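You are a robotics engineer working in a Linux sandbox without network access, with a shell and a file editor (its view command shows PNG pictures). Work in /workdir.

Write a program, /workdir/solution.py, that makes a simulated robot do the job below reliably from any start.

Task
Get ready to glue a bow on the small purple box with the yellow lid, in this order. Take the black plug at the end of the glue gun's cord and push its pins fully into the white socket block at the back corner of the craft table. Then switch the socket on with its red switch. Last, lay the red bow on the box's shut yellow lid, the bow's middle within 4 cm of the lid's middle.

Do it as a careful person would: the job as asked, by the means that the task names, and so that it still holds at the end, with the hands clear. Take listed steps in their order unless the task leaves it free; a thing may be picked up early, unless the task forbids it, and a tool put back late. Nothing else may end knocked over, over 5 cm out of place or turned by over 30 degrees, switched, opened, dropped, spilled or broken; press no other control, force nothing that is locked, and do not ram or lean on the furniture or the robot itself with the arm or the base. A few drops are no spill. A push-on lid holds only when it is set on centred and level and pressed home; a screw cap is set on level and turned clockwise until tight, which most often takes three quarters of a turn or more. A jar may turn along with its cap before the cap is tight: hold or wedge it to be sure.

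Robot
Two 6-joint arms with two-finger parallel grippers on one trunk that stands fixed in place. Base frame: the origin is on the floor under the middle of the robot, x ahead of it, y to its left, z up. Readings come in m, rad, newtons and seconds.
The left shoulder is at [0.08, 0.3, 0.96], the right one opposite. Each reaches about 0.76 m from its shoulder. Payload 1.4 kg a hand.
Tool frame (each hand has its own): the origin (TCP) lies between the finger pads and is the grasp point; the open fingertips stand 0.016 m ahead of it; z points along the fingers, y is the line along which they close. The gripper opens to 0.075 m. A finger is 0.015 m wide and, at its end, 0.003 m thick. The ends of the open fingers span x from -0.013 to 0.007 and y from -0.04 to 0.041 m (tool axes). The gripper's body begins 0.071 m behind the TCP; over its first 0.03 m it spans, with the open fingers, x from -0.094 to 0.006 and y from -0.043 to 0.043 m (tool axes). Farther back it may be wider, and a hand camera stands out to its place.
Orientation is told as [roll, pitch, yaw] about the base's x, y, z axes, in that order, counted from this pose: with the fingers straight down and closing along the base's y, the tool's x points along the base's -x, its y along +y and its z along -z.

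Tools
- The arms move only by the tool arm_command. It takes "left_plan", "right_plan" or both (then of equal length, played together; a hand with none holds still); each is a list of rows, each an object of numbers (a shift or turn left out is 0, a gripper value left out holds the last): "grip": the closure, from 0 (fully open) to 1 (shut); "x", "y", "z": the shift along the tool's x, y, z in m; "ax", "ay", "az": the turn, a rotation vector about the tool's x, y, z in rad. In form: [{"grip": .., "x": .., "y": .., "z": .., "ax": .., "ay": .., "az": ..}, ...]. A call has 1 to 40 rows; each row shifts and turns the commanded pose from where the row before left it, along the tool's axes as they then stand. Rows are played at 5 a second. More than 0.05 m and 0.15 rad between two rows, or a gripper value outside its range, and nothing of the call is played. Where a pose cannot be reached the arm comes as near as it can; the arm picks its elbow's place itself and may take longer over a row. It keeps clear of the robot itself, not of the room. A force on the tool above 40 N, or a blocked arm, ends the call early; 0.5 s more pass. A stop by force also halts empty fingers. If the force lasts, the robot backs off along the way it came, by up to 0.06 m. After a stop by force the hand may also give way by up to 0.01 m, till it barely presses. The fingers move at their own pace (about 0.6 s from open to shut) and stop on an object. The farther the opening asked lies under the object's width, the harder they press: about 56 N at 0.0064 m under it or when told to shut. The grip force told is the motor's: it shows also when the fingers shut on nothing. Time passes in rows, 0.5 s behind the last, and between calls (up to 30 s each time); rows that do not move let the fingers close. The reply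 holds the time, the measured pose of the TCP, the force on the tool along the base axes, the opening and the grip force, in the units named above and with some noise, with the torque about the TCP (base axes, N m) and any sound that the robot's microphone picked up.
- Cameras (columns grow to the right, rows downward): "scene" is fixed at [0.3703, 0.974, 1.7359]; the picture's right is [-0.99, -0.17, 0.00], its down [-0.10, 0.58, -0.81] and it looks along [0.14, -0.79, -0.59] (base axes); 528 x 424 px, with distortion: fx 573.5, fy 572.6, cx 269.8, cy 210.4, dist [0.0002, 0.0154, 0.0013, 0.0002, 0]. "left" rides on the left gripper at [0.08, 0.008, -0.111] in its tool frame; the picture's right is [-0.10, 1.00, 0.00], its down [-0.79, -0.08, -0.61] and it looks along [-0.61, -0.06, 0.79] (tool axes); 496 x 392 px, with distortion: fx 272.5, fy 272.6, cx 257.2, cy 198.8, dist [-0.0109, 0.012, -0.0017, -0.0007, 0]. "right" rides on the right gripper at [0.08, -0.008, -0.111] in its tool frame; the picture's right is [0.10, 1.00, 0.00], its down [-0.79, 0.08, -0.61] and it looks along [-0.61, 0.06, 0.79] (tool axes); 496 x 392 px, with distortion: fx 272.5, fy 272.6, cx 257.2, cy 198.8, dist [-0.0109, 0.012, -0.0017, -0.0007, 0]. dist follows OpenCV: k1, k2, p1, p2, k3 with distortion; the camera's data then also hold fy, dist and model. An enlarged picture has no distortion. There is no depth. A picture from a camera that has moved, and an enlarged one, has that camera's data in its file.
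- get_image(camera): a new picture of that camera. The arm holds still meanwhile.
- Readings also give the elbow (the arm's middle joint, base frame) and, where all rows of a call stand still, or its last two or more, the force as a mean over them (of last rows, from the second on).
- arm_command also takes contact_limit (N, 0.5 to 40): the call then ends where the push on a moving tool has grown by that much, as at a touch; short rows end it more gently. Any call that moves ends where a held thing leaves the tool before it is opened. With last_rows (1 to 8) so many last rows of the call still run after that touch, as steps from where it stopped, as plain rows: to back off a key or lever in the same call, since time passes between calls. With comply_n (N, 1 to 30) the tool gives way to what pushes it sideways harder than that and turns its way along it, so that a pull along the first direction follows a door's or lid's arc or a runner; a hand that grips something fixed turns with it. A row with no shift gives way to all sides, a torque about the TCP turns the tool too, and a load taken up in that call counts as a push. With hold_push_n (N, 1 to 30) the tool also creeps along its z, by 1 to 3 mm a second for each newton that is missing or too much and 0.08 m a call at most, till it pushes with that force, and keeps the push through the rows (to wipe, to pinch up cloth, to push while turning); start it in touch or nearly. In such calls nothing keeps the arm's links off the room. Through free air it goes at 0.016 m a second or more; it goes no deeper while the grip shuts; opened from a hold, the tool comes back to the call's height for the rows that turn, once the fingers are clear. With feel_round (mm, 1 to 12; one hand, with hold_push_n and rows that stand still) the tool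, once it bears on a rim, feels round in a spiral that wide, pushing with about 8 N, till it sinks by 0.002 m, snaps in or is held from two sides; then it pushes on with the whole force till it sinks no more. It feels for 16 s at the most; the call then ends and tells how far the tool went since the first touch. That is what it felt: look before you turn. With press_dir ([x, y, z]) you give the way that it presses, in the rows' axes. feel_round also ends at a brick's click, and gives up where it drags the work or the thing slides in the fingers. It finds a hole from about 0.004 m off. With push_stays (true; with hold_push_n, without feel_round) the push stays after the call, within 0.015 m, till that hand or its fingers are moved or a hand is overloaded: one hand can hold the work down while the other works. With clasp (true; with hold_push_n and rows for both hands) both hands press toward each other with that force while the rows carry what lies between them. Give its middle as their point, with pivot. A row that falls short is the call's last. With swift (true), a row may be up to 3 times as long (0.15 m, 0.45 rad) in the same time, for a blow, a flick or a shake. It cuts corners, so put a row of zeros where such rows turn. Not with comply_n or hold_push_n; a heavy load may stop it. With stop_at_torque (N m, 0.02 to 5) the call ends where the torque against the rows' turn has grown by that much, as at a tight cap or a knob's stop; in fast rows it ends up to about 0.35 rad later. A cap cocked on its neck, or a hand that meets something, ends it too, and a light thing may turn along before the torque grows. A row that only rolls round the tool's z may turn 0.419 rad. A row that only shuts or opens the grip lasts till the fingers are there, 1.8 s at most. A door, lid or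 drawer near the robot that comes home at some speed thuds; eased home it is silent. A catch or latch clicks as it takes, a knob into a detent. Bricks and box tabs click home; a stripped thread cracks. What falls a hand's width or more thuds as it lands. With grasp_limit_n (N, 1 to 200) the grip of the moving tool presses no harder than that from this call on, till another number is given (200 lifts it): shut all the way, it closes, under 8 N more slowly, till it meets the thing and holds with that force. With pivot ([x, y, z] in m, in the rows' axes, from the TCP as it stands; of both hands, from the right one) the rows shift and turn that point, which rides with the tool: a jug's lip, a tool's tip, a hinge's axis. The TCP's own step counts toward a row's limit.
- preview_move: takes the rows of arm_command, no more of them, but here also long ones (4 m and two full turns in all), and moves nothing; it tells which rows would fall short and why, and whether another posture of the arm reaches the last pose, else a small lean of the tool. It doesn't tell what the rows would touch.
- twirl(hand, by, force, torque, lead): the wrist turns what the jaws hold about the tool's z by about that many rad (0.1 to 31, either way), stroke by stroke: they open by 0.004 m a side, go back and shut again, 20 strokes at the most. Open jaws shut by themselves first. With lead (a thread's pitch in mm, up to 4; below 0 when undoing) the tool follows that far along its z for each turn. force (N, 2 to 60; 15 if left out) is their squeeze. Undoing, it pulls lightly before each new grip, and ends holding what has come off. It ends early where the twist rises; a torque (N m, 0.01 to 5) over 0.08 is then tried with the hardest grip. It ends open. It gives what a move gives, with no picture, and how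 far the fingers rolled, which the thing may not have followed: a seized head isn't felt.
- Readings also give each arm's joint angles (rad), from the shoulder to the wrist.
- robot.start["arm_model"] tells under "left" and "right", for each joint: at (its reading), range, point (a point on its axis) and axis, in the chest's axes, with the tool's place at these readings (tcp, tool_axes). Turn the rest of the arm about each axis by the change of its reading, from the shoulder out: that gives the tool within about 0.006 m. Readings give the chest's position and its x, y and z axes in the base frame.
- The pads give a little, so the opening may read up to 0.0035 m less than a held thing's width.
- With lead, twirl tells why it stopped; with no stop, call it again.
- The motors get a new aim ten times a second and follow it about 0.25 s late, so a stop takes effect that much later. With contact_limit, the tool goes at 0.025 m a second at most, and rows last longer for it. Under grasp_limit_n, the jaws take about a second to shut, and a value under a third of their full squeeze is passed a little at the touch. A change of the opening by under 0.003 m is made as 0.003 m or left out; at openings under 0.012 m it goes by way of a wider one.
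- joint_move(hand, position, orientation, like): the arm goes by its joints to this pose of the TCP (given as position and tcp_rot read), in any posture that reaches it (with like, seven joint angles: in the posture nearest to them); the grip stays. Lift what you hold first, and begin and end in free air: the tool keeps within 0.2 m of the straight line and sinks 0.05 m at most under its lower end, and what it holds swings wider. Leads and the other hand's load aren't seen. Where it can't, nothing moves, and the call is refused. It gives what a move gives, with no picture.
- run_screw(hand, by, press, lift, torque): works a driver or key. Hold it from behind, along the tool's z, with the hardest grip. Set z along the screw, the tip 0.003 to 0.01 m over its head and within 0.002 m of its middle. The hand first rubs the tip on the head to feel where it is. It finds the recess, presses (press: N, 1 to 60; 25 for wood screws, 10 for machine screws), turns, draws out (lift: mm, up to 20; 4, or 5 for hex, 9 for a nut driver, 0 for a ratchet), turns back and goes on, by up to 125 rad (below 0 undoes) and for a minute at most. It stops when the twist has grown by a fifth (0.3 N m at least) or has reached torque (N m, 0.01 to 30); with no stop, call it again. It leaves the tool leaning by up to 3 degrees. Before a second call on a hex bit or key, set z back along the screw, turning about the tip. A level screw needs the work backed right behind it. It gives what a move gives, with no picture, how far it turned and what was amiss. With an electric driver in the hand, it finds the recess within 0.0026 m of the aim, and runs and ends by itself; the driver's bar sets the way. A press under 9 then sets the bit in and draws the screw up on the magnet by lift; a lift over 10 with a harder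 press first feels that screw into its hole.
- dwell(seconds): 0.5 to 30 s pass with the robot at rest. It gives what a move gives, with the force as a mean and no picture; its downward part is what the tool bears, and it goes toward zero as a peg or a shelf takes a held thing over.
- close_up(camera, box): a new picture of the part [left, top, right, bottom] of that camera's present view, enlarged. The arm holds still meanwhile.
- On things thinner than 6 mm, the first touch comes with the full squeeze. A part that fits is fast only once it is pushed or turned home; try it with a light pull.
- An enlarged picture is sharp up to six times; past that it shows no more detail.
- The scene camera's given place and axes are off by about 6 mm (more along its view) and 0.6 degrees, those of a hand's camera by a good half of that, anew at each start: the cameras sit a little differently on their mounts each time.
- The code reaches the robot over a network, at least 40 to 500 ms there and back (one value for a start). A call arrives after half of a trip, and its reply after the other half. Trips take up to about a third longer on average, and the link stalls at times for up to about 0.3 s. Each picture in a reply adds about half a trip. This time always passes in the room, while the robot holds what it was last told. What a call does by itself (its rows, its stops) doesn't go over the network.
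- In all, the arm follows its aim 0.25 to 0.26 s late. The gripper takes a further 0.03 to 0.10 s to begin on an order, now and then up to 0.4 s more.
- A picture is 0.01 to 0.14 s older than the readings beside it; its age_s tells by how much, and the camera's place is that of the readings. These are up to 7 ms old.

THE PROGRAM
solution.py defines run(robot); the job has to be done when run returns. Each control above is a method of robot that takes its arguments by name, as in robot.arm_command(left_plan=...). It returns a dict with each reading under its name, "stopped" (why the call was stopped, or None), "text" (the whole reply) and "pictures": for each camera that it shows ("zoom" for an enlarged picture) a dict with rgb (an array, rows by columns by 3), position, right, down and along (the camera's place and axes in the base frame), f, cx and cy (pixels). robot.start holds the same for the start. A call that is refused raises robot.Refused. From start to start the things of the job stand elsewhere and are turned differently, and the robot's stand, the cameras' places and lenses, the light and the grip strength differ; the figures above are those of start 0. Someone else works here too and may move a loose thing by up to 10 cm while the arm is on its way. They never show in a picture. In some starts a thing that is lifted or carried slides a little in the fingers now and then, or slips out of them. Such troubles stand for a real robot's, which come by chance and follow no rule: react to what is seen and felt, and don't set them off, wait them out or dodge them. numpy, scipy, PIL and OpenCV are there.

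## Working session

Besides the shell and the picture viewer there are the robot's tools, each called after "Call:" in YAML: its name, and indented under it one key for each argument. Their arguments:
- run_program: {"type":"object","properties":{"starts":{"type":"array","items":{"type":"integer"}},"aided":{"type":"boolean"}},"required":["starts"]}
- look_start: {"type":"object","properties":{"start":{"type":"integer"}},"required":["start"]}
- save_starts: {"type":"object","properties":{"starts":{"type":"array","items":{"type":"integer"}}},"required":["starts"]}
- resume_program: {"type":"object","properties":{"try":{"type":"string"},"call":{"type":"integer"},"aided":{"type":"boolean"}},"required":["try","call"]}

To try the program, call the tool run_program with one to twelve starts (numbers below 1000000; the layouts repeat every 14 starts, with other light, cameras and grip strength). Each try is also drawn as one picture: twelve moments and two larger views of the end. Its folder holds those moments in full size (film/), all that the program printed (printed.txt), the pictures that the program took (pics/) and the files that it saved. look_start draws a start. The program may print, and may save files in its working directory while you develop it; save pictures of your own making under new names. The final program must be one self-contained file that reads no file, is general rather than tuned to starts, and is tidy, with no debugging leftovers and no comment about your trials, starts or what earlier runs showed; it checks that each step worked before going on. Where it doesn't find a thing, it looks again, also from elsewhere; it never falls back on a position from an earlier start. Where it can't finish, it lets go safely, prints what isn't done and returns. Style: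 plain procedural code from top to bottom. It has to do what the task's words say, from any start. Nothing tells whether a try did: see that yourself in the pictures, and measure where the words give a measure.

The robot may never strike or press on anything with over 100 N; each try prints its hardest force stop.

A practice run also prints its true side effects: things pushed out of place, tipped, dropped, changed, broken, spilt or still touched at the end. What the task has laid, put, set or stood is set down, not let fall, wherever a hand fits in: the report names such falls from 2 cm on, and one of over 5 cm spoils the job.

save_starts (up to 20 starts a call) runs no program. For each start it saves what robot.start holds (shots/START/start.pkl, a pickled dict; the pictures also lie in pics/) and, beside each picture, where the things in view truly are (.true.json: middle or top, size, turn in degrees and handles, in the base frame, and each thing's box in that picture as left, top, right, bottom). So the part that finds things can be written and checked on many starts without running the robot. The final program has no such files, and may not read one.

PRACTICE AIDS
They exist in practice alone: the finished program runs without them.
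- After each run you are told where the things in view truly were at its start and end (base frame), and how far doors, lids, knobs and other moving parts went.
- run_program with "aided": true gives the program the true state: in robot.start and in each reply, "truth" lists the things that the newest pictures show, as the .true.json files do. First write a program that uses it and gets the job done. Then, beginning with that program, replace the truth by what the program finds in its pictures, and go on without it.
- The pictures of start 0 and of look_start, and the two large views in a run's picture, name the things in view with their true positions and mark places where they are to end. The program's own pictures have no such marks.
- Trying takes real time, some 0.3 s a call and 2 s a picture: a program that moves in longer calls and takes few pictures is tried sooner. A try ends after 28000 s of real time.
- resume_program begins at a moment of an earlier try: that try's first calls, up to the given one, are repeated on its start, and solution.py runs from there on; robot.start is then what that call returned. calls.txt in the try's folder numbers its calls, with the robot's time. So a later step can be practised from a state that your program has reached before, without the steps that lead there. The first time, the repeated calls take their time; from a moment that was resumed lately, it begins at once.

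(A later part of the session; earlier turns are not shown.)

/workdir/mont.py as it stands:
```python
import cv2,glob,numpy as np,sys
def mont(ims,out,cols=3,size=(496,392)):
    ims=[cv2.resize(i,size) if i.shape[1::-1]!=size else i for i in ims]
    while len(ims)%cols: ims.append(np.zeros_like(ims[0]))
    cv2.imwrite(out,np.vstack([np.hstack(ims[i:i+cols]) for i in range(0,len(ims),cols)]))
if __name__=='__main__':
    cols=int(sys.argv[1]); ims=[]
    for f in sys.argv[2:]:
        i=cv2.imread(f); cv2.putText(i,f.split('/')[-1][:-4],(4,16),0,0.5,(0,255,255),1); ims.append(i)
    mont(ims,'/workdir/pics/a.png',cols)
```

Call:
run_program:
  starts: [407,408,409,410,411,412,413]

```text
start 407: the program ran to its end; ended at 270 s after 206 calls; force stops 0; side effects: none; picture: runs/040_start407/film.png
truly, at the start (base frame, m): glue gun plug middle [0.454, 0.136, 0.841], turned -95.0 degrees; table socket middle [0.68, 0.35, 0.791], turned -90.0 degrees; socket switch middle [0.68, 0.282, 0.803], turned to -11.0 degrees (shut -11.0, open 11.0); bow middle [0.556, -0.231, 0.825], turned -18.0 degrees; keepsake box middle [0.54, -0.414, 0.882], turned -71.0 degrees; ink pad middle [0.415, -0.2, 0.827], turned -93.0 degrees; glue gun cord middle [0.274, 0.381, 0.774]; hot glue stick middle [0.54, 0.47, 0.867], slid to 0.0 (shut 0.0, open 0.049); rubber stamp middle [0.42, -0.1, 0.851], turned -82.0 degrees; keepsake box drawer middle [0.523, -0.42, 0.842], slid to 0.0 (shut 0.0, open 0.095); keepsake box lid middle [0.536, -0.415, 0.948], turned to -0.0 degrees (shut 0.0, open 110.0); glue gun middle [0.54, 0.554, 0.815], turned 90.0 degrees; glue gun trigger middle [0.54, 0.547, 0.807], turned to -0.0 degrees (shut 0.0, open 24.0);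 top craft chest drawer middle [0.502, -0.18, 0.697], slid to 0.0 (shut 0.0, open 0.353); backing card middle [0.545, -0.107, 0.82], turned -90.0 degrees; bead jar middle [0.72, 0.12, 0.866], turned -90.0 degrees
truly, at the end (base frame, m): glue gun plug middle [0.68, 0.35, 0.805], turned -90.0 degrees; table socket middle [0.68, 0.35, 0.791], turned -90.0 degrees; socket switch middle [0.68, 0.282, 0.803], turned to 11.0 degrees (shut -11.0, open 11.0); bow middle [0.534, -0.409, 0.956], turned -26.0 degrees; keepsake box middle [0.542, -0.412, 0.882], turned -71.0 degrees; keepsake box lid middle [0.538, -0.413, 0.948], turned to -0.0 degrees (shut 0.0, open 110.0); ink pad middle [0.415, -0.2, 0.827], turned -93.0 degrees; keepsake box drawer middle [0.525, -0.418, 0.842], slid to 0.0 (shut 0.0, open 0.095); glue gun cord middle [0.366, 0.425, 0.768]; hot glue stick middle [0.54, 0.47, 0.867], slid to 0.0 (shut 0.0, open 0.049); rubber stamp middle [0.42, -0.1, 0.851], turned -82.0 degrees; glue gun middle [0.54, 0.554, 0.815], turned 90.0 degrees; glue gun trigger middle [0.54, 0.547, 0.807], turned to -0.0 degrees (shut 0.0, open 24.0); stick-on gem middle [0.545, -0.13, 0.825], turned -90.0 degrees; backing card middle [0.545, -0.107, 0.82], turned -90.0 degrees; stick-on gem middle [0.545, -0.085, 0.825], turned -90.0 degrees
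truly, parts that move: socket switch turns from -11 (shut) to 11 (open) degrees: -11 at the start, -11 to 11 on the way, 11 at the end; hot glue stick slides from 0 (shut) to 49 (open) mm: 0 at the start, 0 to 0 on the way, 0 at the end; keepsake box drawer slides from 0 (shut) to 95 (open) mm: 0 at the start, 0 to 0 on the way, 0 at the end; keepsake box lid turns from 0 (shut) to 110 (open) degrees: -0 at the start, -0 to -0 on the way, -0 at the end; glue gun trigger turns from 0 (shut) to 24 (open) degrees: -0 at the start, -0 to -0 on the way, -0 at the end; top craft chest drawer slides from 0 (shut) to 353 (open) mm: 0 at the start, 0 to 0 on the way, 0 at the end; small spray bottle trigger turns from 0 (shut) to 20 (open) degrees: -0 at the start, -0 to -0 on the way, -0 at the end; dial turns from 0 (shut) to 355 (open) degrees: 0 at the start, 0 to 0 on the way, 0 at the end
All done.

start 408: the program ran to its end; ended at 178 s after 126 calls; force stops 1, the hardest at 40 N; side effects: none; picture: runs/040_start408/film.png
truly, at the start (base frame, m): glue gun plug middle [0.391, 0.03, 0.841], turned -28.0 degrees; table socket middle [0.63, 0.35, 0.791], turned -90.0 degrees; socket switch middle [0.63, 0.282, 0.803], turned to -11.0 degrees (shut -11.0, open 11.0); bow middle [0.501, -0.23, 0.825], turned -4.0 degrees; keepsake box middle [0.444, -0.415, 0.882], turned 17.0 degrees; ink pad middle [0.365, -0.2, 0.827], turned -93.0 degrees; rubber stamp middle [0.37, -0.1, 0.851], turned -82.0 degrees; stick-on gem middle [0.495, -0.13, 0.825], turned -90.0 degrees; backing card middle [0.495, -0.107, 0.82], turned -90.0 degrees; stick-on gem middle [0.495, -0.085, 0.825], turned -90.0 degrees; hot glue stick middle [0.49, 0.47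, 0.867], slid to 0.0 (shut 0.0, open 0.049); top craft chest drawer middle [0.452, -0.18, 0.697], slid to 0.0 (shut 0.0, open 0.353); keepsake box lid middle [0.445, -0.419, 0.948], turned to -0.0 degrees (shut 0.0, open 110.0); glue gun cord middle [0.216, 0.315, 0.776]; glue gun middle [0.49, 0.554, 0.815], turned 90.0 degrees; sponge middle [0.62, -0.12, 0.836]
truly, at the end (base frame, m): glue gun plug middle [0.63, 0.35, 0.805], turned 90.0 degrees; table socket middle [0.63, 0.35, 0.791], turned -90.0 degrees; socket switch middle [0.63, 0.282, 0.803], turned to 11.0 degrees (shut -11.0, open 11.0); bow middle [0.44, -0.418, 0.956], turned -16.0 degrees; keepsake box middle [0.444, -0.415, 0.882], turned 17.0 degrees; keepsake box lid middle [0.445, -0.418, 0.948], turned to -0.0 degrees (shut 0.0, open 110.0); hot glue stick middle [0.49, 0.47, 0.867], slid to 0.0 (shut 0.0, open 0.049); ink pad middle [0.365, -0.2, 0.827], turned -93.0 degrees; glue gun cord middle [0.367, 0.349, 0.773]; rubber stamp middle [0.37, -0.1, 0.851], turned -82.0 degrees; glue gun middle [0.49, 0.554, 0.815], turned 90.0 degrees; glue gun trigger middle [0.49, 0.547, 0.807], turned to -0.0 degrees (shut 0.0, open 24.0); stick-on gem middle [0.495, -0.13, 0.825], turned -90.0 degrees; backing card middle [0.495, -0.107, 0.82], turned -90.0 degrees; stick-on gem middle [0.495, -0.085, 0.825], turned -90.0 degrees; dial middle [0.67, -0.23, 0.868], turned to 0.0 degrees (shut 0.0, open 355.0)
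truly, parts that move: socket switch turns from -11 (shut) to 11 (open) degrees: -11 at the start, -11 to 11 on the way, 11 at the end; hot glue stick slides from 0 (shut) to 49 (open) mm: 0 at the start, 0 to 0 on the way, 0 at the end; top craft chest drawer slides from 0 (shut) to 353 (open) mm: 0 at the start, 0 to 0 on the way, 0 at the end; keepsake box lid turns from 0 (shut) to 110 (open) degrees: -0 at the start, -0 to -0 on the way, -0 at the end; glue gun trigger turns from 0 (shut) to 24 (open) degrees: -0 at the start, -0 to -0 on the way, -0 at the end; small spray bottle trigger turns from 0 (shut) to 20 (open) degrees: -0 at the start, -0 to -0 on the way, -0 at the end; dial turns from 0 (shut) to 355 (open) degrees: 0 at the start, 0 to 0 on the way, 0 at the end
All done.

start 409: the program ran to its end; ended at 248 s after 138 calls; force stops 0; side effects: none; picture: runs/040_start409/film.png
truly, at the start (base frame, m): glue gun plug middle [0.435, 0.149, 0.841], turned -28.0 degrees; table socket middle [0.63, 0.35, 0.791], turned -90.0 degrees; socket switch middle [0.63, 0.282, 0.803], turned to -11.0 degrees (shut -11.0, open 11.0); bow middle [0.426, -0.208, 0.825], turned 95.0 degrees; keepsake box middle [0.38, -0.451, 0.882], turned 125.0 degrees; ink pad middle [0.365, -0.2, 0.827], turned -93.0 degrees; keepsake box drawer middle [0.395, -0.441, 0.842], slid to 0.0 (shut 0.0, open 0.095); stick-on gem middle [0.495, -0.13, 0.825], turned -90.0 degrees; dial middle [0.67, -0.23, 0.868], turned to 0.0 degrees (shut 0.0, open 355.0); kitchen timer middle [0.67, -0.23, 0.837], turned -90.0 degrees; hot glue stick middle [0.49, 0.47, 0.867], slid to 0.0 (shut 0.0, open 0.049); keepsake box lid middle [0.383, -0.449, 0.948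], turned to -0.0 degrees (shut 0.0, open 110.0); backing card middle [0.495, -0.107, 0.82], turned -90.0 degrees; glue gun cord middle [0.227, 0.362, 0.778]; top craft chest drawer middle [0.452, -0.18, 0.697], slid to 0.0 (shut 0.0, open 0.353); stick-on gem middle [0.495, -0.085, 0.825], turned -90.0 degrees
truly, at the end (base frame, m): glue gun plug middle [0.63, 0.35, 0.805], turned -90.0 degrees; table socket middle [0.63, 0.35, 0.791], turned -90.0 degrees; socket switch middle [0.63, 0.282, 0.803], turned to 11.0 degrees (shut -11.0, open 11.0); bow middle [0.384, -0.457, 0.956], turned -28.0 degrees; keepsake box middle [0.379, -0.452, 0.882], turned 125.0 degrees; keepsake box lid middle [0.383, -0.45, 0.948], turned to -0.0 degrees (shut 0.0, open 110.0); keepsake box drawer middle [0.394, -0.442, 0.842], slid to 0.0 (shut 0.0, open 0.095); hot glue stick middle [0.49, 0.47, 0.867], slid to 0.0 (shut 0.0, open 0.049); ink pad middle [0.365, -0.2, 0.827], turned -93.0 degrees; glue gun cord middle [0.313, 0.437, 0.768]; rubber stamp middle [0.37, -0.1, 0.851], turned -82.0 degrees; stick-on gem middle [0.495, -0.13, 0.825], turned -90.0 degrees; backing card middle [0.495, -0.107, 0.82], turned -90.0 degrees; stick-on gem middle [0.495, -0.085, 0.825], turned -90.0 degrees; dial middle [0.67, -0.23, 0.868], turned to 0.0 degrees (shut 0.0, open 355.0); kitchen timer middle [0.67, -0.23, 0.837], turned -90.0 degrees
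truly, parts that move: socket switch turns from -11 (shut) to 11 (open) degrees: -11 at the start, -11 to 11 on the way, 11 at the end; keepsake box drawer slides from 0 (shut) to 95 (open) mm: 0 at the start, 0 to 0 on the way, 0 at the end; dial turns from 0 (shut) to 355 (open) degrees: 0 at the start, 0 to 0 on the way, 0 at the end; hot glue stick slides from 0 (shut) to 49 (open) mm: 0 at the start, 0 to 0 on the way, 0 at the end; keepsake box lid turns from 0 (shut) to 110 (open) degrees: -0 at the start, -0 to -0 on the way, -0 at the end; top craft chest drawer slides from 0 (shut) to 353 (open) mm: 0 at the start, 0 to 0 on the way, 0 at the end; glue gun trigger turns from 0 (shut) to 24 (open) degrees: -0 at the start, -0 to -0 on the way, -0 at the end; small spray bottle trigger turns from 0 (shut) to 20 (open) degrees: -0 at the start, -0 to -0 on the way, -0 at the end
All done.

start 410: the program ran to its end; ended at 197 s after 142 calls; force stops 1, the hardest at 40 N; side effects: none; picture: runs/040_start410/film.png
truly, at the start (base frame, m): glue gun plug middle [0.479, 0.118, 0.841], turned 74.0 degrees; table socket middle [0.68, 0.4, 0.791], turned -90.0 degrees; socket switch middle [0.68, 0.332, 0.803], turned to -11.0 degrees (shut -11.0, open 11.0); bow middle [0.621, -0.223, 0.825], turned -55.0 degrees; keepsake box middle [0.499, -0.423, 0.882], turned -98.0 degrees; glue gun cord middle [0.35, 0.386, 0.778]; ink pad middle [0.415, -0.15, 0.827], turned -93.0 degrees; keepsake box drawer middle [0.481, -0.42, 0.842], slid to 0.0 (shut 0.0, open 0.095); keepsake box lid middle [0.495, -0.422, 0.948], turned to -0.0 degrees (shut 0.0, open 110.0); hot glue stick middle [0.54, 0.52, 0.867], slid to 0.0 (shut 0.0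, open 0.049); rubber stamp middle [0.42, -0.05, 0.851], turned -82.0 degrees; glue gun middle [0.54, 0.604, 0.815], turned 90.0 degrees; top craft chest drawer middle [0.502, -0.13, 0.697], slid to 0.0 (shut 0.0, open 0.353); stick-on gem middle [0.545, -0.08, 0.825], turned -90.0 degrees; backing card middle [0.545, -0.057, 0.82], turned -90.0 degrees; bead jar middle [0.72, 0.17, 0.866], turned -90.0 degrees
truly, at the end (base frame, m): glue gun plug middle [0.68, 0.4, 0.805], turned 90.0 degrees; table socket middle [0.68, 0.4, 0.791], turned -90.0 degrees; socket switch middle [0.68, 0.332, 0.803], turned to 11.0 degrees (shut -11.0, open 11.0); bow middle [0.488, -0.42, 0.956], turned -53.0 degrees; keepsake box middle [0.498, -0.424, 0.882], turned -98.0 degrees; keepsake box lid middle [0.495, -0.423, 0.948], turned to -0.0 degrees (shut 0.0, open 110.0); keepsake box drawer middle [0.481, -0.421, 0.842], slid to 0.0 (shut 0.0, open 0.095); ink pad middle [0.415, -0.15, 0.827], turned -93.0 degrees; hot glue stick middle [0.54, 0.52, 0.867], slid to 0.0 (shut 0.0, open 0.049); glue gun cord middle [0.429, 0.47, 0.768]; rubber stamp middle [0.42, -0.05, 0.851], turned -82.0 degrees; glue gun middle [0.54, 0.604, 0.815], turned 90.0 degrees; stick-on gem middle [0.545, -0.08, 0.825], turned -90.0 degrees; backing card middle [0.545, -0.057, 0.82], turned -90.0 degrees
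truly, parts that move: socket switch turns from -11 (shut) to 11 (open) degrees: -11 at the start, -11 to 11 on the way, 11 at the end; keepsake box drawer slides from 0 (shut) to 95 (open) mm: 0 at the start, 0 to 0 on the way, 0 at the end; keepsake box lid turns from 0 (shut) to 110 (open) degrees: -0 at the start, -0 to -0 on the way, -0 at the end; hot glue stick slides from 0 (shut) to 49 (open) mm: 0 at the start, 0 to 0 on the way, 0 at the end; top craft chest drawer slides from 0 (shut) to 353 (open) mm: 0 at the start, 0 to 0 on the way, 0 at the end; small spray bottle trigger turns from 0 (shut) to 20 (open) degrees: -0 at the start, -0 to -0 on the way, -0 at the end; dial turns from 0 (shut) to 355 (open) degrees: 0 at the start, 0 to 0 on the way, 0 at the end
All done.

start 411: the program ran to its end; ended at 175 s after 130 calls; force stops 0; side effects: none; picture: runs/040_start411/film.png
truly, at the start (base frame, m): glue gun plug middle [0.445, 0.138, 0.841], turned 163.0 degrees; table socket middle [0.63, 0.35, 0.791], turned -90.0 degrees; socket switch middle [0.63, 0.282, 0.803], turned to -11.0 degrees (shut -11.0, open 11.0); bow middle [0.51, -0.214, 0.825], turned 48.0 degrees; keepsake box middle [0.438, -0.476, 0.882], turned -108.0 degrees; ink pad middle [0.365, -0.2, 0.827], turned -93.0 degrees; stick-on gem middle [0.495, -0.13, 0.825], turned -90.0 degrees; dial middle [0.67, -0.23, 0.868], turned to 0.0 degrees (shut 0.0, open 355.0); glue gun cord middle [0.27, 0.37, 0.769]; kitchen timer middle [0.67, -0.23, 0.837], turned -90.0 degrees; keepsake box drawer middle [0.421, -0.47, 0.842], slid to 0.0 (shut 0.0, open 0.095); backing card middle [0.495, -0.107, 0.82], turned -90.0 degrees; hot glue stick middle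 [0.49, 0.47, 0.867], slid to 0.0 (shut 0.0, open 0.049); keepsake box lid middle [0.434, -0.475, 0.948], turned to -0.0 degrees (shut 0.0, open 110.0); top craft chest drawer middle [0.452, -0.18, 0.697], slid to 0.0 (shut 0.0, open 0.353); sponge middle [0.62, -0.12, 0.836]
truly, at the end (base frame, m): glue gun plug middle [0.63, 0.35, 0.805], turned -90.0 degrees; table socket middle [0.63, 0.35, 0.791], turned -90.0 degrees; socket switch middle [0.63, 0.282, 0.803], turned to 11.0 degrees (shut -11.0, open 11.0); bow middle [0.43, -0.477, 0.956], turned -62.0 degrees; keepsake box middle [0.436, -0.478, 0.882], turned -108.0 degrees; keepsake box lid middle [0.432, -0.476, 0.948], turned to -0.0 degrees (shut 0.0, open 110.0); keepsake box drawer middle [0.419, -0.472, 0.842], slid to 0.0 (shut 0.0, open 0.095); hot glue stick middle [0.49, 0.47, 0.867], slid to 0.0 (shut 0.0, open 0.049); ink pad middle [0.365, -0.2, 0.827], turned -93.0 degrees; glue gun cord middle [0.293, 0.388, 0.765]; glue gun middle [0.49, 0.554, 0.815], turned 90.0 degrees; rubber stamp middle [0.37, -0.1, 0.851], turned -82.0 degrees; stick-on gem middle [0.495, -0.13, 0.825], turned -90.0 degrees; backing card middle [0.495, -0.107, 0.82], turned -90.0 degrees; stick-on gem middle [0.495, -0.085, 0.825], turned -90.0 degrees; dial middle [0.67, -0.23, 0.868], turned to 0.0 degrees (shut 0.0, open 355.0)
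truly, parts that move: socket switch turns from -11 (shut) to 11 (open) degrees: -11 at the start, -11 to 11 on the way, 11 at the end; dial turns from 0 (shut) to 355 (open) degrees: 0 at the start, 0 to 0 on the way, 0 at the end; keepsake box drawer slides from 0 (shut) to 95 (open) mm: 0 at the start, 0 to 0 on the way, 0 at the end; hot glue stick slides from 0 (shut) to 49 (open) mm: 0 at the start, 0 to 0 on the way, 0 at the end; keepsake box lid turns from 0 (shut) to 110 (open) degrees: -0 at the start, -0 to -0 on the way, -0 at the end; top craft chest drawer slides from 0 (shut) to 353 (open) mm: 0 at the start, 0 to 0 on the way, 0 at the end; small spray bottle trigger turns from 0 (shut) to 20 (open) degrees: -0 at the start, -0 to -0 on the way, -0 at the end
All done.

start 412: the program ran to its end; ended at 199 s after 139 calls; force stops 1, the hardest at 40 N; side effects: none; picture: runs/040_start412/film.png
truly, at the start (base frame, m): glue gun plug middle [0.431, 0.054, 0.841], turned -124.0 degrees; table socket middle [0.58, 0.35, 0.791], turned -90.0 degrees; socket switch middle [0.58, 0.282, 0.803], turned to -11.0 degrees (shut -11.0, open 11.0); bow middle [0.397, -0.238, 0.825], turned 121.0 degrees; keepsake box middle [0.411, -0.443, 0.882], turned 170.0 degrees; keepsake box drawer middle [0.414, -0.425, 0.842], slid to 0.0 (shut 0.0, open 0.095); ink pad middle [0.315, -0.2, 0.827], turned -93.0 degrees; keepsake box lid middle [0.412, -0.439, 0.948], turned to -0.0 degrees (shut 0.0, open 110.0); hot glue stick middle [0.44, 0.47, 0.867], slid to 0.0 (shut 0.0, open 0.049); stick-on gem middle [0.445, -0.13, 0.825], turned -90.0 degrees; backing card middle [0.445, -0.107, 0.82], turned -90.0 degrees; top craft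 chest drawer middle [0.402, -0.18, 0.697], slid to 0.0 (shut 0.0, open 0.353); rubber stamp middle [0.32, -0.1, 0.851], turned -82.0 degrees; glue gun cord middle [0.217, 0.35, 0.776]; stick-on gem middle [0.445, -0.085, 0.825], turned -90.0 degrees; dial middle [0.62, -0.23, 0.868], turned to 0.0 degrees (shut 0.0, open 355.0)
truly, at the end (base frame, m): glue gun plug middle [0.58, 0.35, 0.805], turned -90.0 degrees; table socket middle [0.58, 0.35, 0.791], turned -90.0 degrees; socket switch middle [0.58, 0.282, 0.803], turned to 11.0 degrees (shut -11.0, open 11.0); bow middle [0.411, -0.444, 0.956], turned 155.0 degrees; keepsake box middle [0.41, -0.445, 0.882], turned 171.0 degrees; keepsake box lid middle [0.411, -0.442, 0.948], turned to -0.0 degrees (shut 0.0, open 110.0); keepsake box drawer middle [0.413, -0.428, 0.842], slid to 0.0 (shut 0.0, open 0.095); hot glue stick middle [0.44, 0.47, 0.867], slid to 0.0 (shut 0.0, open 0.049); ink pad middle [0.315, -0.2, 0.827], turned -93.0 degrees; glue gun cord middle [0.253, 0.414, 0.768]; glue gun middle [0.44, 0.554, 0.815], turned 90.0 degrees; rubber stamp middle [0.32, -0.1, 0.851], turned -82.0 degrees; stick-on gem middle [0.445, -0.13, 0.825], turned -90.0 degrees; backing card middle [0.445, -0.107, 0.82], turned -90.0 degrees; dial middle [0.62, -0.23, 0.868], turned to 0.0 degrees (shut 0.0, open 355.0); stick-on gem middle [0.445, -0.085, 0.825], turned -90.0 degrees
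truly, parts that move: socket switch turns from -11 (shut) to 11 (open) degrees: -11 at the start, -11 to 11 on the way, 11 at the end; keepsake box drawer slides from 0 (shut) to 95 (open) mm: 0 at the start, 0 to 0 on the way, 0 at the end; keepsake box lid turns from 0 (shut) to 110 (open) degrees: -0 at the start, -0 to -0 on the way, -0 at the end; hot glue stick slides from 0 (shut) to 49 (open) mm: 0 at the start, 0 to 0 on the way, 0 at the end; top craft chest drawer slides from 0 (shut) to 353 (open) mm: 0 at the start, 0 to 0 on the way, 0 at the end; dial turns from 0 (shut) to 355 (open) degrees: 0 at the start, 0 to 0 on the way, 0 at the end; small spray bottle trigger turns from 0 (shut) to 20 (open) degrees: -0 at the start, -0 to -0 on the way, -0 at the end
All done.

start 413: the program ran to its end; ended at 181 s after 146 calls; force stops 0; side effects: none; picture: runs/040_start413/film.png
truly, at the start (base frame, m): glue gun plug middle [0.535, 0.14, 0.841], turned 154.0 degrees; table socket middle [0.68, 0.4, 0.791], turned -90.0 degrees; socket switch middle [0.68, 0.332, 0.803], turned to -11.0 degrees (shut -11.0, open 11.0); bow middle [0.426, -0.27, 0.825], turned -45.0 degrees; keepsake box middle [0.624, -0.43, 0.882], turned -82.0 degrees; ink pad middle [0.415, -0.15, 0.827], turned -93.0 degrees; glue gun cord middle [0.335, 0.409, 0.775]; keepsake box drawer middle [0.606, -0.433, 0.842], slid to 0.0 (shut 0.0, open 0.095); rubber stamp middle [0.42, -0.05, 0.851], turned -82.0 degrees; hot glue stick middle [0.54, 0.52, 0.867], slid to 0.0 (shut 0.0, open 0.049); keepsake box lid middle [0.62, -0.431, 0.948], turned to -0.0 degrees (shut 0.0, open 110.0); stick-on gem middle [0.545, -0.08, 0.825], turned -90.0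 degrees; top craft chest drawer middle [0.502, -0.13, 0.697], slid to 0.0 (shut 0.0, open 0.353); backing card middle [0.545, -0.057, 0.82], turned -90.0 degrees; stick-on gem middle [0.545, -0.035, 0.825], turned -90.0 degrees; glue gun middle [0.54, 0.604, 0.815], turned 90.0 degrees
truly, at the end (base frame, m): glue gun plug middle [0.68, 0.4, 0.805], turned 90.0 degrees; table socket middle [0.68, 0.4, 0.791], turned -90.0 degrees; socket switch middle [0.68, 0.332, 0.803], turned to 11.0 degrees (shut -11.0, open 11.0); bow middle [0.621, -0.426, 0.956], turned -41.0 degrees; keepsake box middle [0.628, -0.421, 0.882], turned -82.0 degrees; keepsake box lid middle [0.624, -0.422, 0.948], turned to -0.0 degrees (shut 0.0, open 110.0); ink pad middle [0.415, -0.15, 0.827], turned -93.0 degrees; glue gun cord middle [0.448, 0.471, 0.766]; keepsake box drawer middle [0.61, -0.424, 0.842], slid to 0.0005 (shut 0.0, open 0.095); rubber stamp middle [0.42, -0.05, 0.851], turned -82.0 degrees; stick-on gem middle [0.545, -0.08, 0.825], turned -90.0 degrees; backing card middle [0.545, -0.057, 0.82], turned -90.0 degrees
truly, parts that move: socket switch turns from -11 (shut) to 11 (open) degrees: -11 at the start, -11 to 11 on the way, 11 at the end; keepsake box drawer slides from 0 (shut) to 95 (open) mm: 0 at the start, 0 to 0.5 on the way, 0.5 at the end; hot glue stick slides from 0 (shut) to 49 (open) mm: 0 at the start, 0 to 0 on the way, 0 at the end; keepsake box lid turns from 0 (shut) to 110 (open) degrees: -0 at the start, -0 to -0 on the way, -0 at the end; top craft chest drawer slides from 0 (shut) to 353 (open) mm: 0 at the start, 0 to 0 on the way, 0 at the end; small spray bottle trigger turns from 0 (shut) to 20 (open) degrees: -0 at the start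, -0 to -0 on the way, -0 at the end; dial turns from 0 (shut) to 355 (open) degrees: 0 at the start, 0 to 0 on the way, 0 at the end
All done.
```

View /workdir/runs/040_start407/film.png

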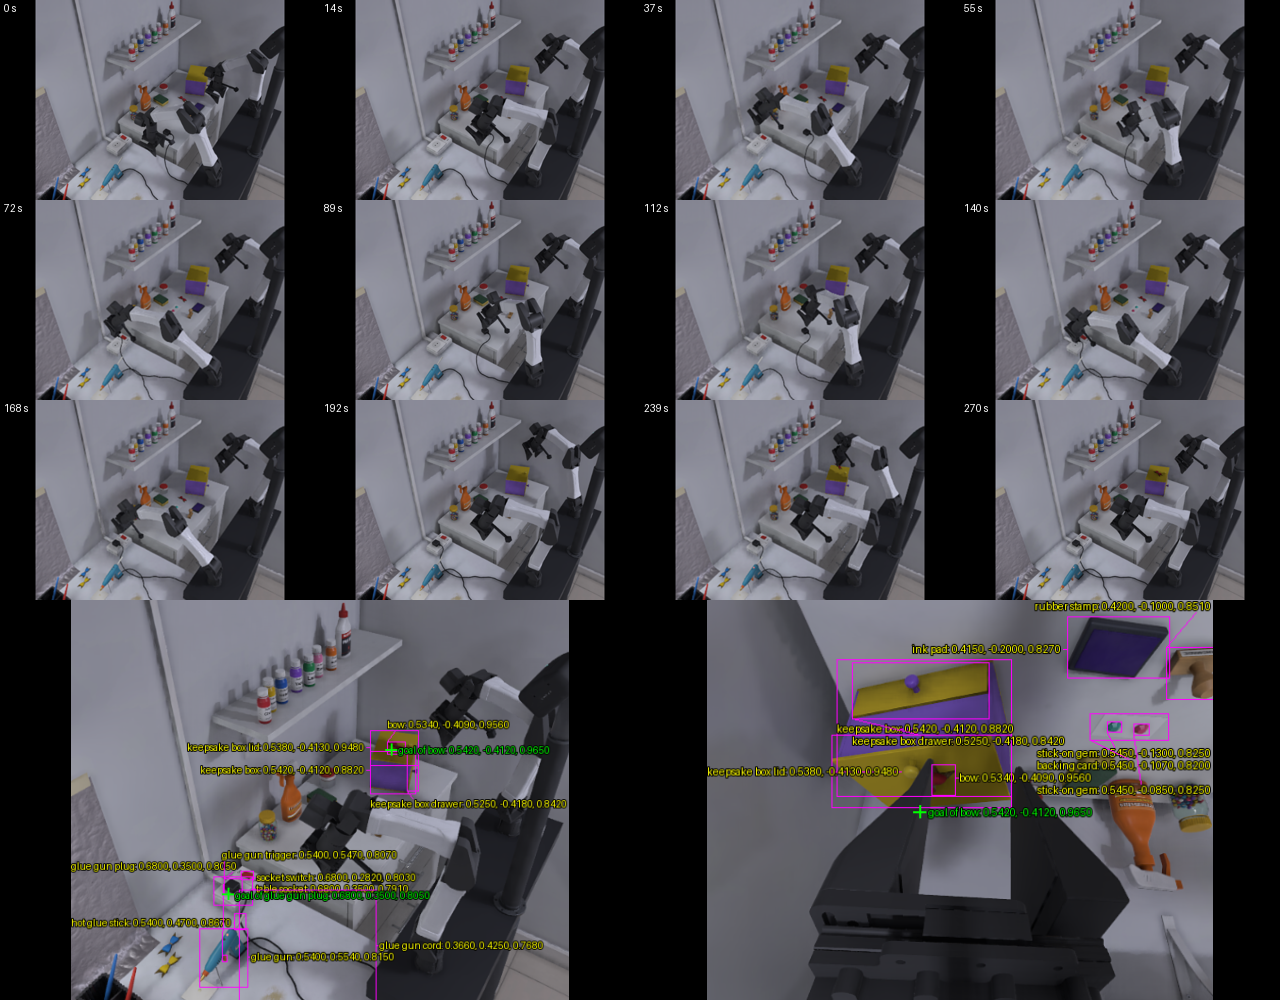

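```bash
cd /workdir; cmp solution.py final_v3.py && cmp solution.py runs/040_start413/solution.py && echo same; for d in runs/039_* runs/040_*; do echo $d scene=$(ls $d/pics/*scene.png | wc -l) left=$(ls $d/pics/*left.png | wc -l) right=$(ls $d/pics/*right.png | wc -l) zoom=$(ls $d/pics/*zoom.png | wc -l); done; ls runs/040_start407/pics/*.png | xargs -n1 basename | tr '\n' ' '
```

```text
same
runs/039_start400 scene=8 left=2 right=8 zoom=32
runs/039_start401 scene=8 left=2 right=8 zoom=35
runs/039_start402 scene=8 left=2 right=7 zoom=30
runs/039_start403 scene=6 left=3 right=7 zoom=37
runs/039_start404 scene=6 left=2 right=6 zoom=31
runs/039_start405 scene=6 left=2 right=6 zoom=26
runs/039_start406 scene=6 left=2 right=6 zoom=30
runs/040_start407 scene=7 left=4 right=7 zoom=46
runs/040_start408 scene=6 left=2 right=6 zoom=26
runs/040_start409 scene=6 left=3 right=6 zoom=33
runs/040_start410 scene=6 left=3 right=6 zoom=36
runs/040_start411 scene=6 left=2 right=7 zoom=28
runs/040_start412 scene=6 left=3 right=6 zoom=31
runs/040_start413 scene=6 left=3 right=6 zoom=36
000_left.png 000_right.png 000_scene.png 001_right.png 007_left.png 013_scene.png 014_zoom.png 018_zoom.png 019_scene.png 020_zoom.png 021_zoom.png 022_zoom.png 028_left.png 029_zoom.png 033_zoom.png 039_zoom.png 041_zoom.png 044_zoom.png 046_zoom.png 048_zoom.png 050_zoom.png 053_zoom.png 059_zoom.png 079_scene.png 080_zoom.png 081_zoom.png 082_zoom.png 088_left.png 089_zoom.png 093_zoom.png 099_zoom.png 101_zoom.png 103_zoom.png 105_zoom.png 108_zoom.png 110_zoom.png 116_zoom.png 118_zoom.png 121_zoom.png 123_zoom.png 125_zoom.png 127_zoom.png 129_zoom.png 132_zoom.png 134_zoom.png 136_zoom.png 138_zoom.png 146_zoom.png 149_zoom.png 160_zoom.png 164_scene.png 166_right.png 167_scene.png 169_right.png 170_zoom.png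 172_zoom.png 177_zoom.png 179_zoom.png 188_zoom.png 206_zoom.png 210_right.png 213_right.png 233_scene.png 235_right.png 
```

```bash
cd /workdir; P=runs/040_start407/pics; python3 mont.py 4 $P/053_zoom.png $P/059_zoom.png $P/116_zoom.png $P/146_zoom.png $P/149_zoom.png $P/160_zoom.png $P/233_scene.png $P/235_right.png; sed -n 40,64p runs/040_start407/calls.txt | tr '\n' ';'
```

```text
40 58.1 s close_up;41 59.4 s arm_command;42 59.5 s close_up;43 60.9 s arm_command;44 61.0 s close_up;45 63.1 s arm_command;46 64.3 s arm_command;47 66.6 s arm_command;48 68.4 s arm_command;49 68.5 s close_up;50 72.4 s arm_command;51 75.5 s arm_command;52 76.7 s arm_command;53 77.7 s arm_command;54 78.7 s arm_command;55 79.7 s arm_command;56 80.7 s arm_command;57 81.7 s arm_command;58 82.7 s arm_command;59 83.7 s arm_command;60 84.7 s arm_command;61 85.7 s arm_command;62 86.7 s arm_command;63 87.7 s arm_command;64 89.3 s arm_command;
```

View /workdir/pics/a.png

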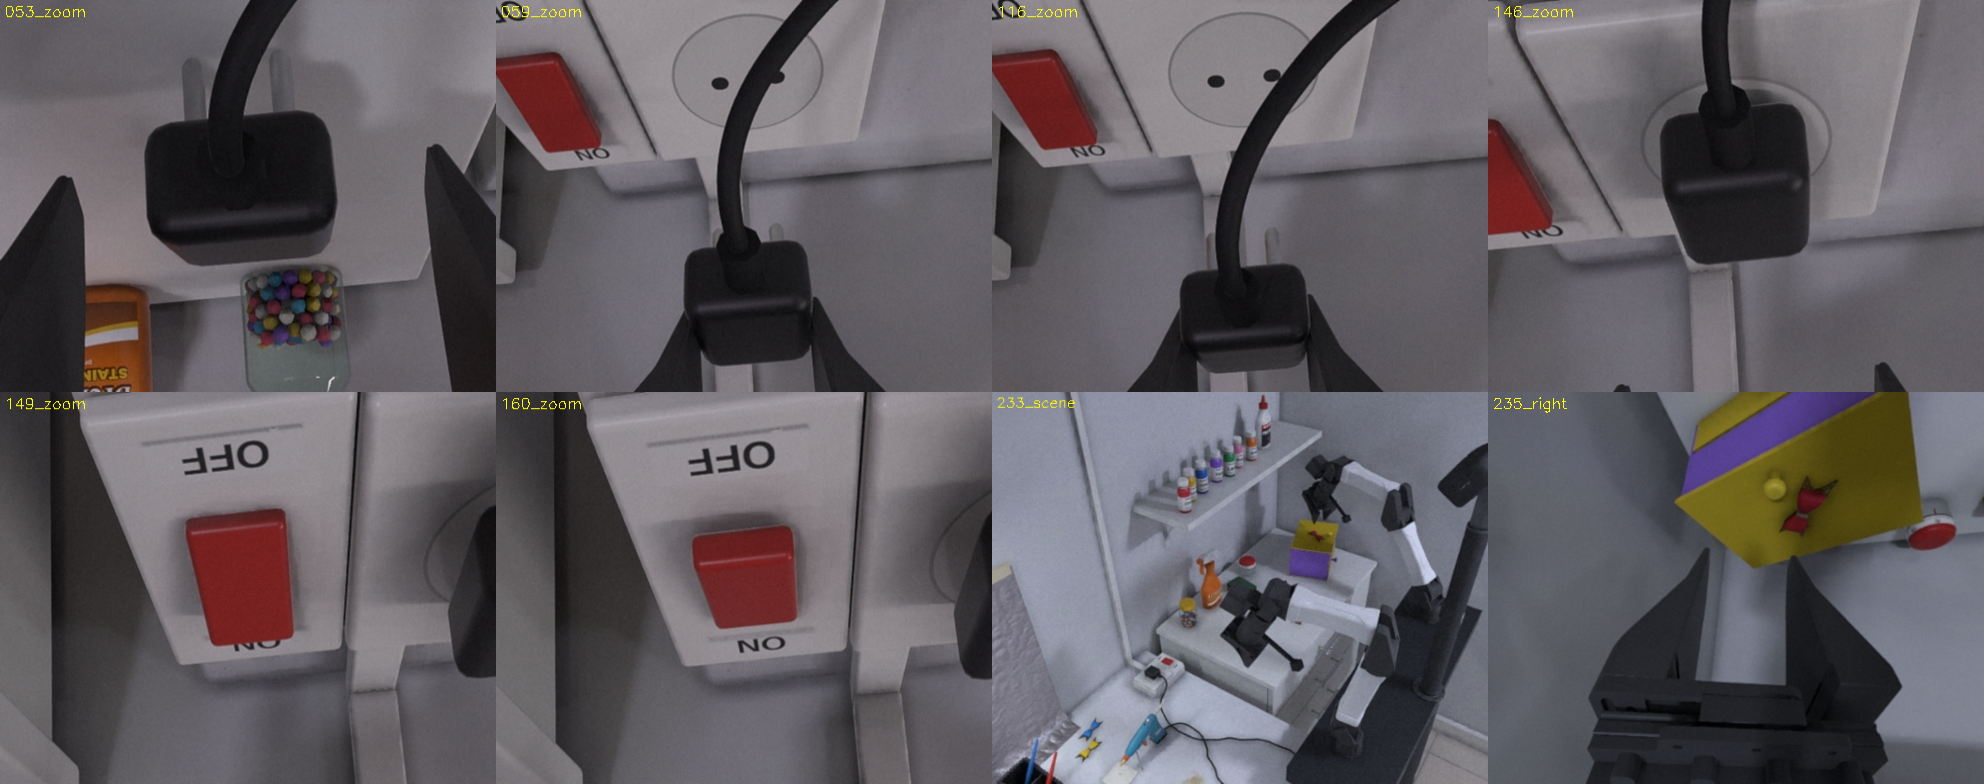

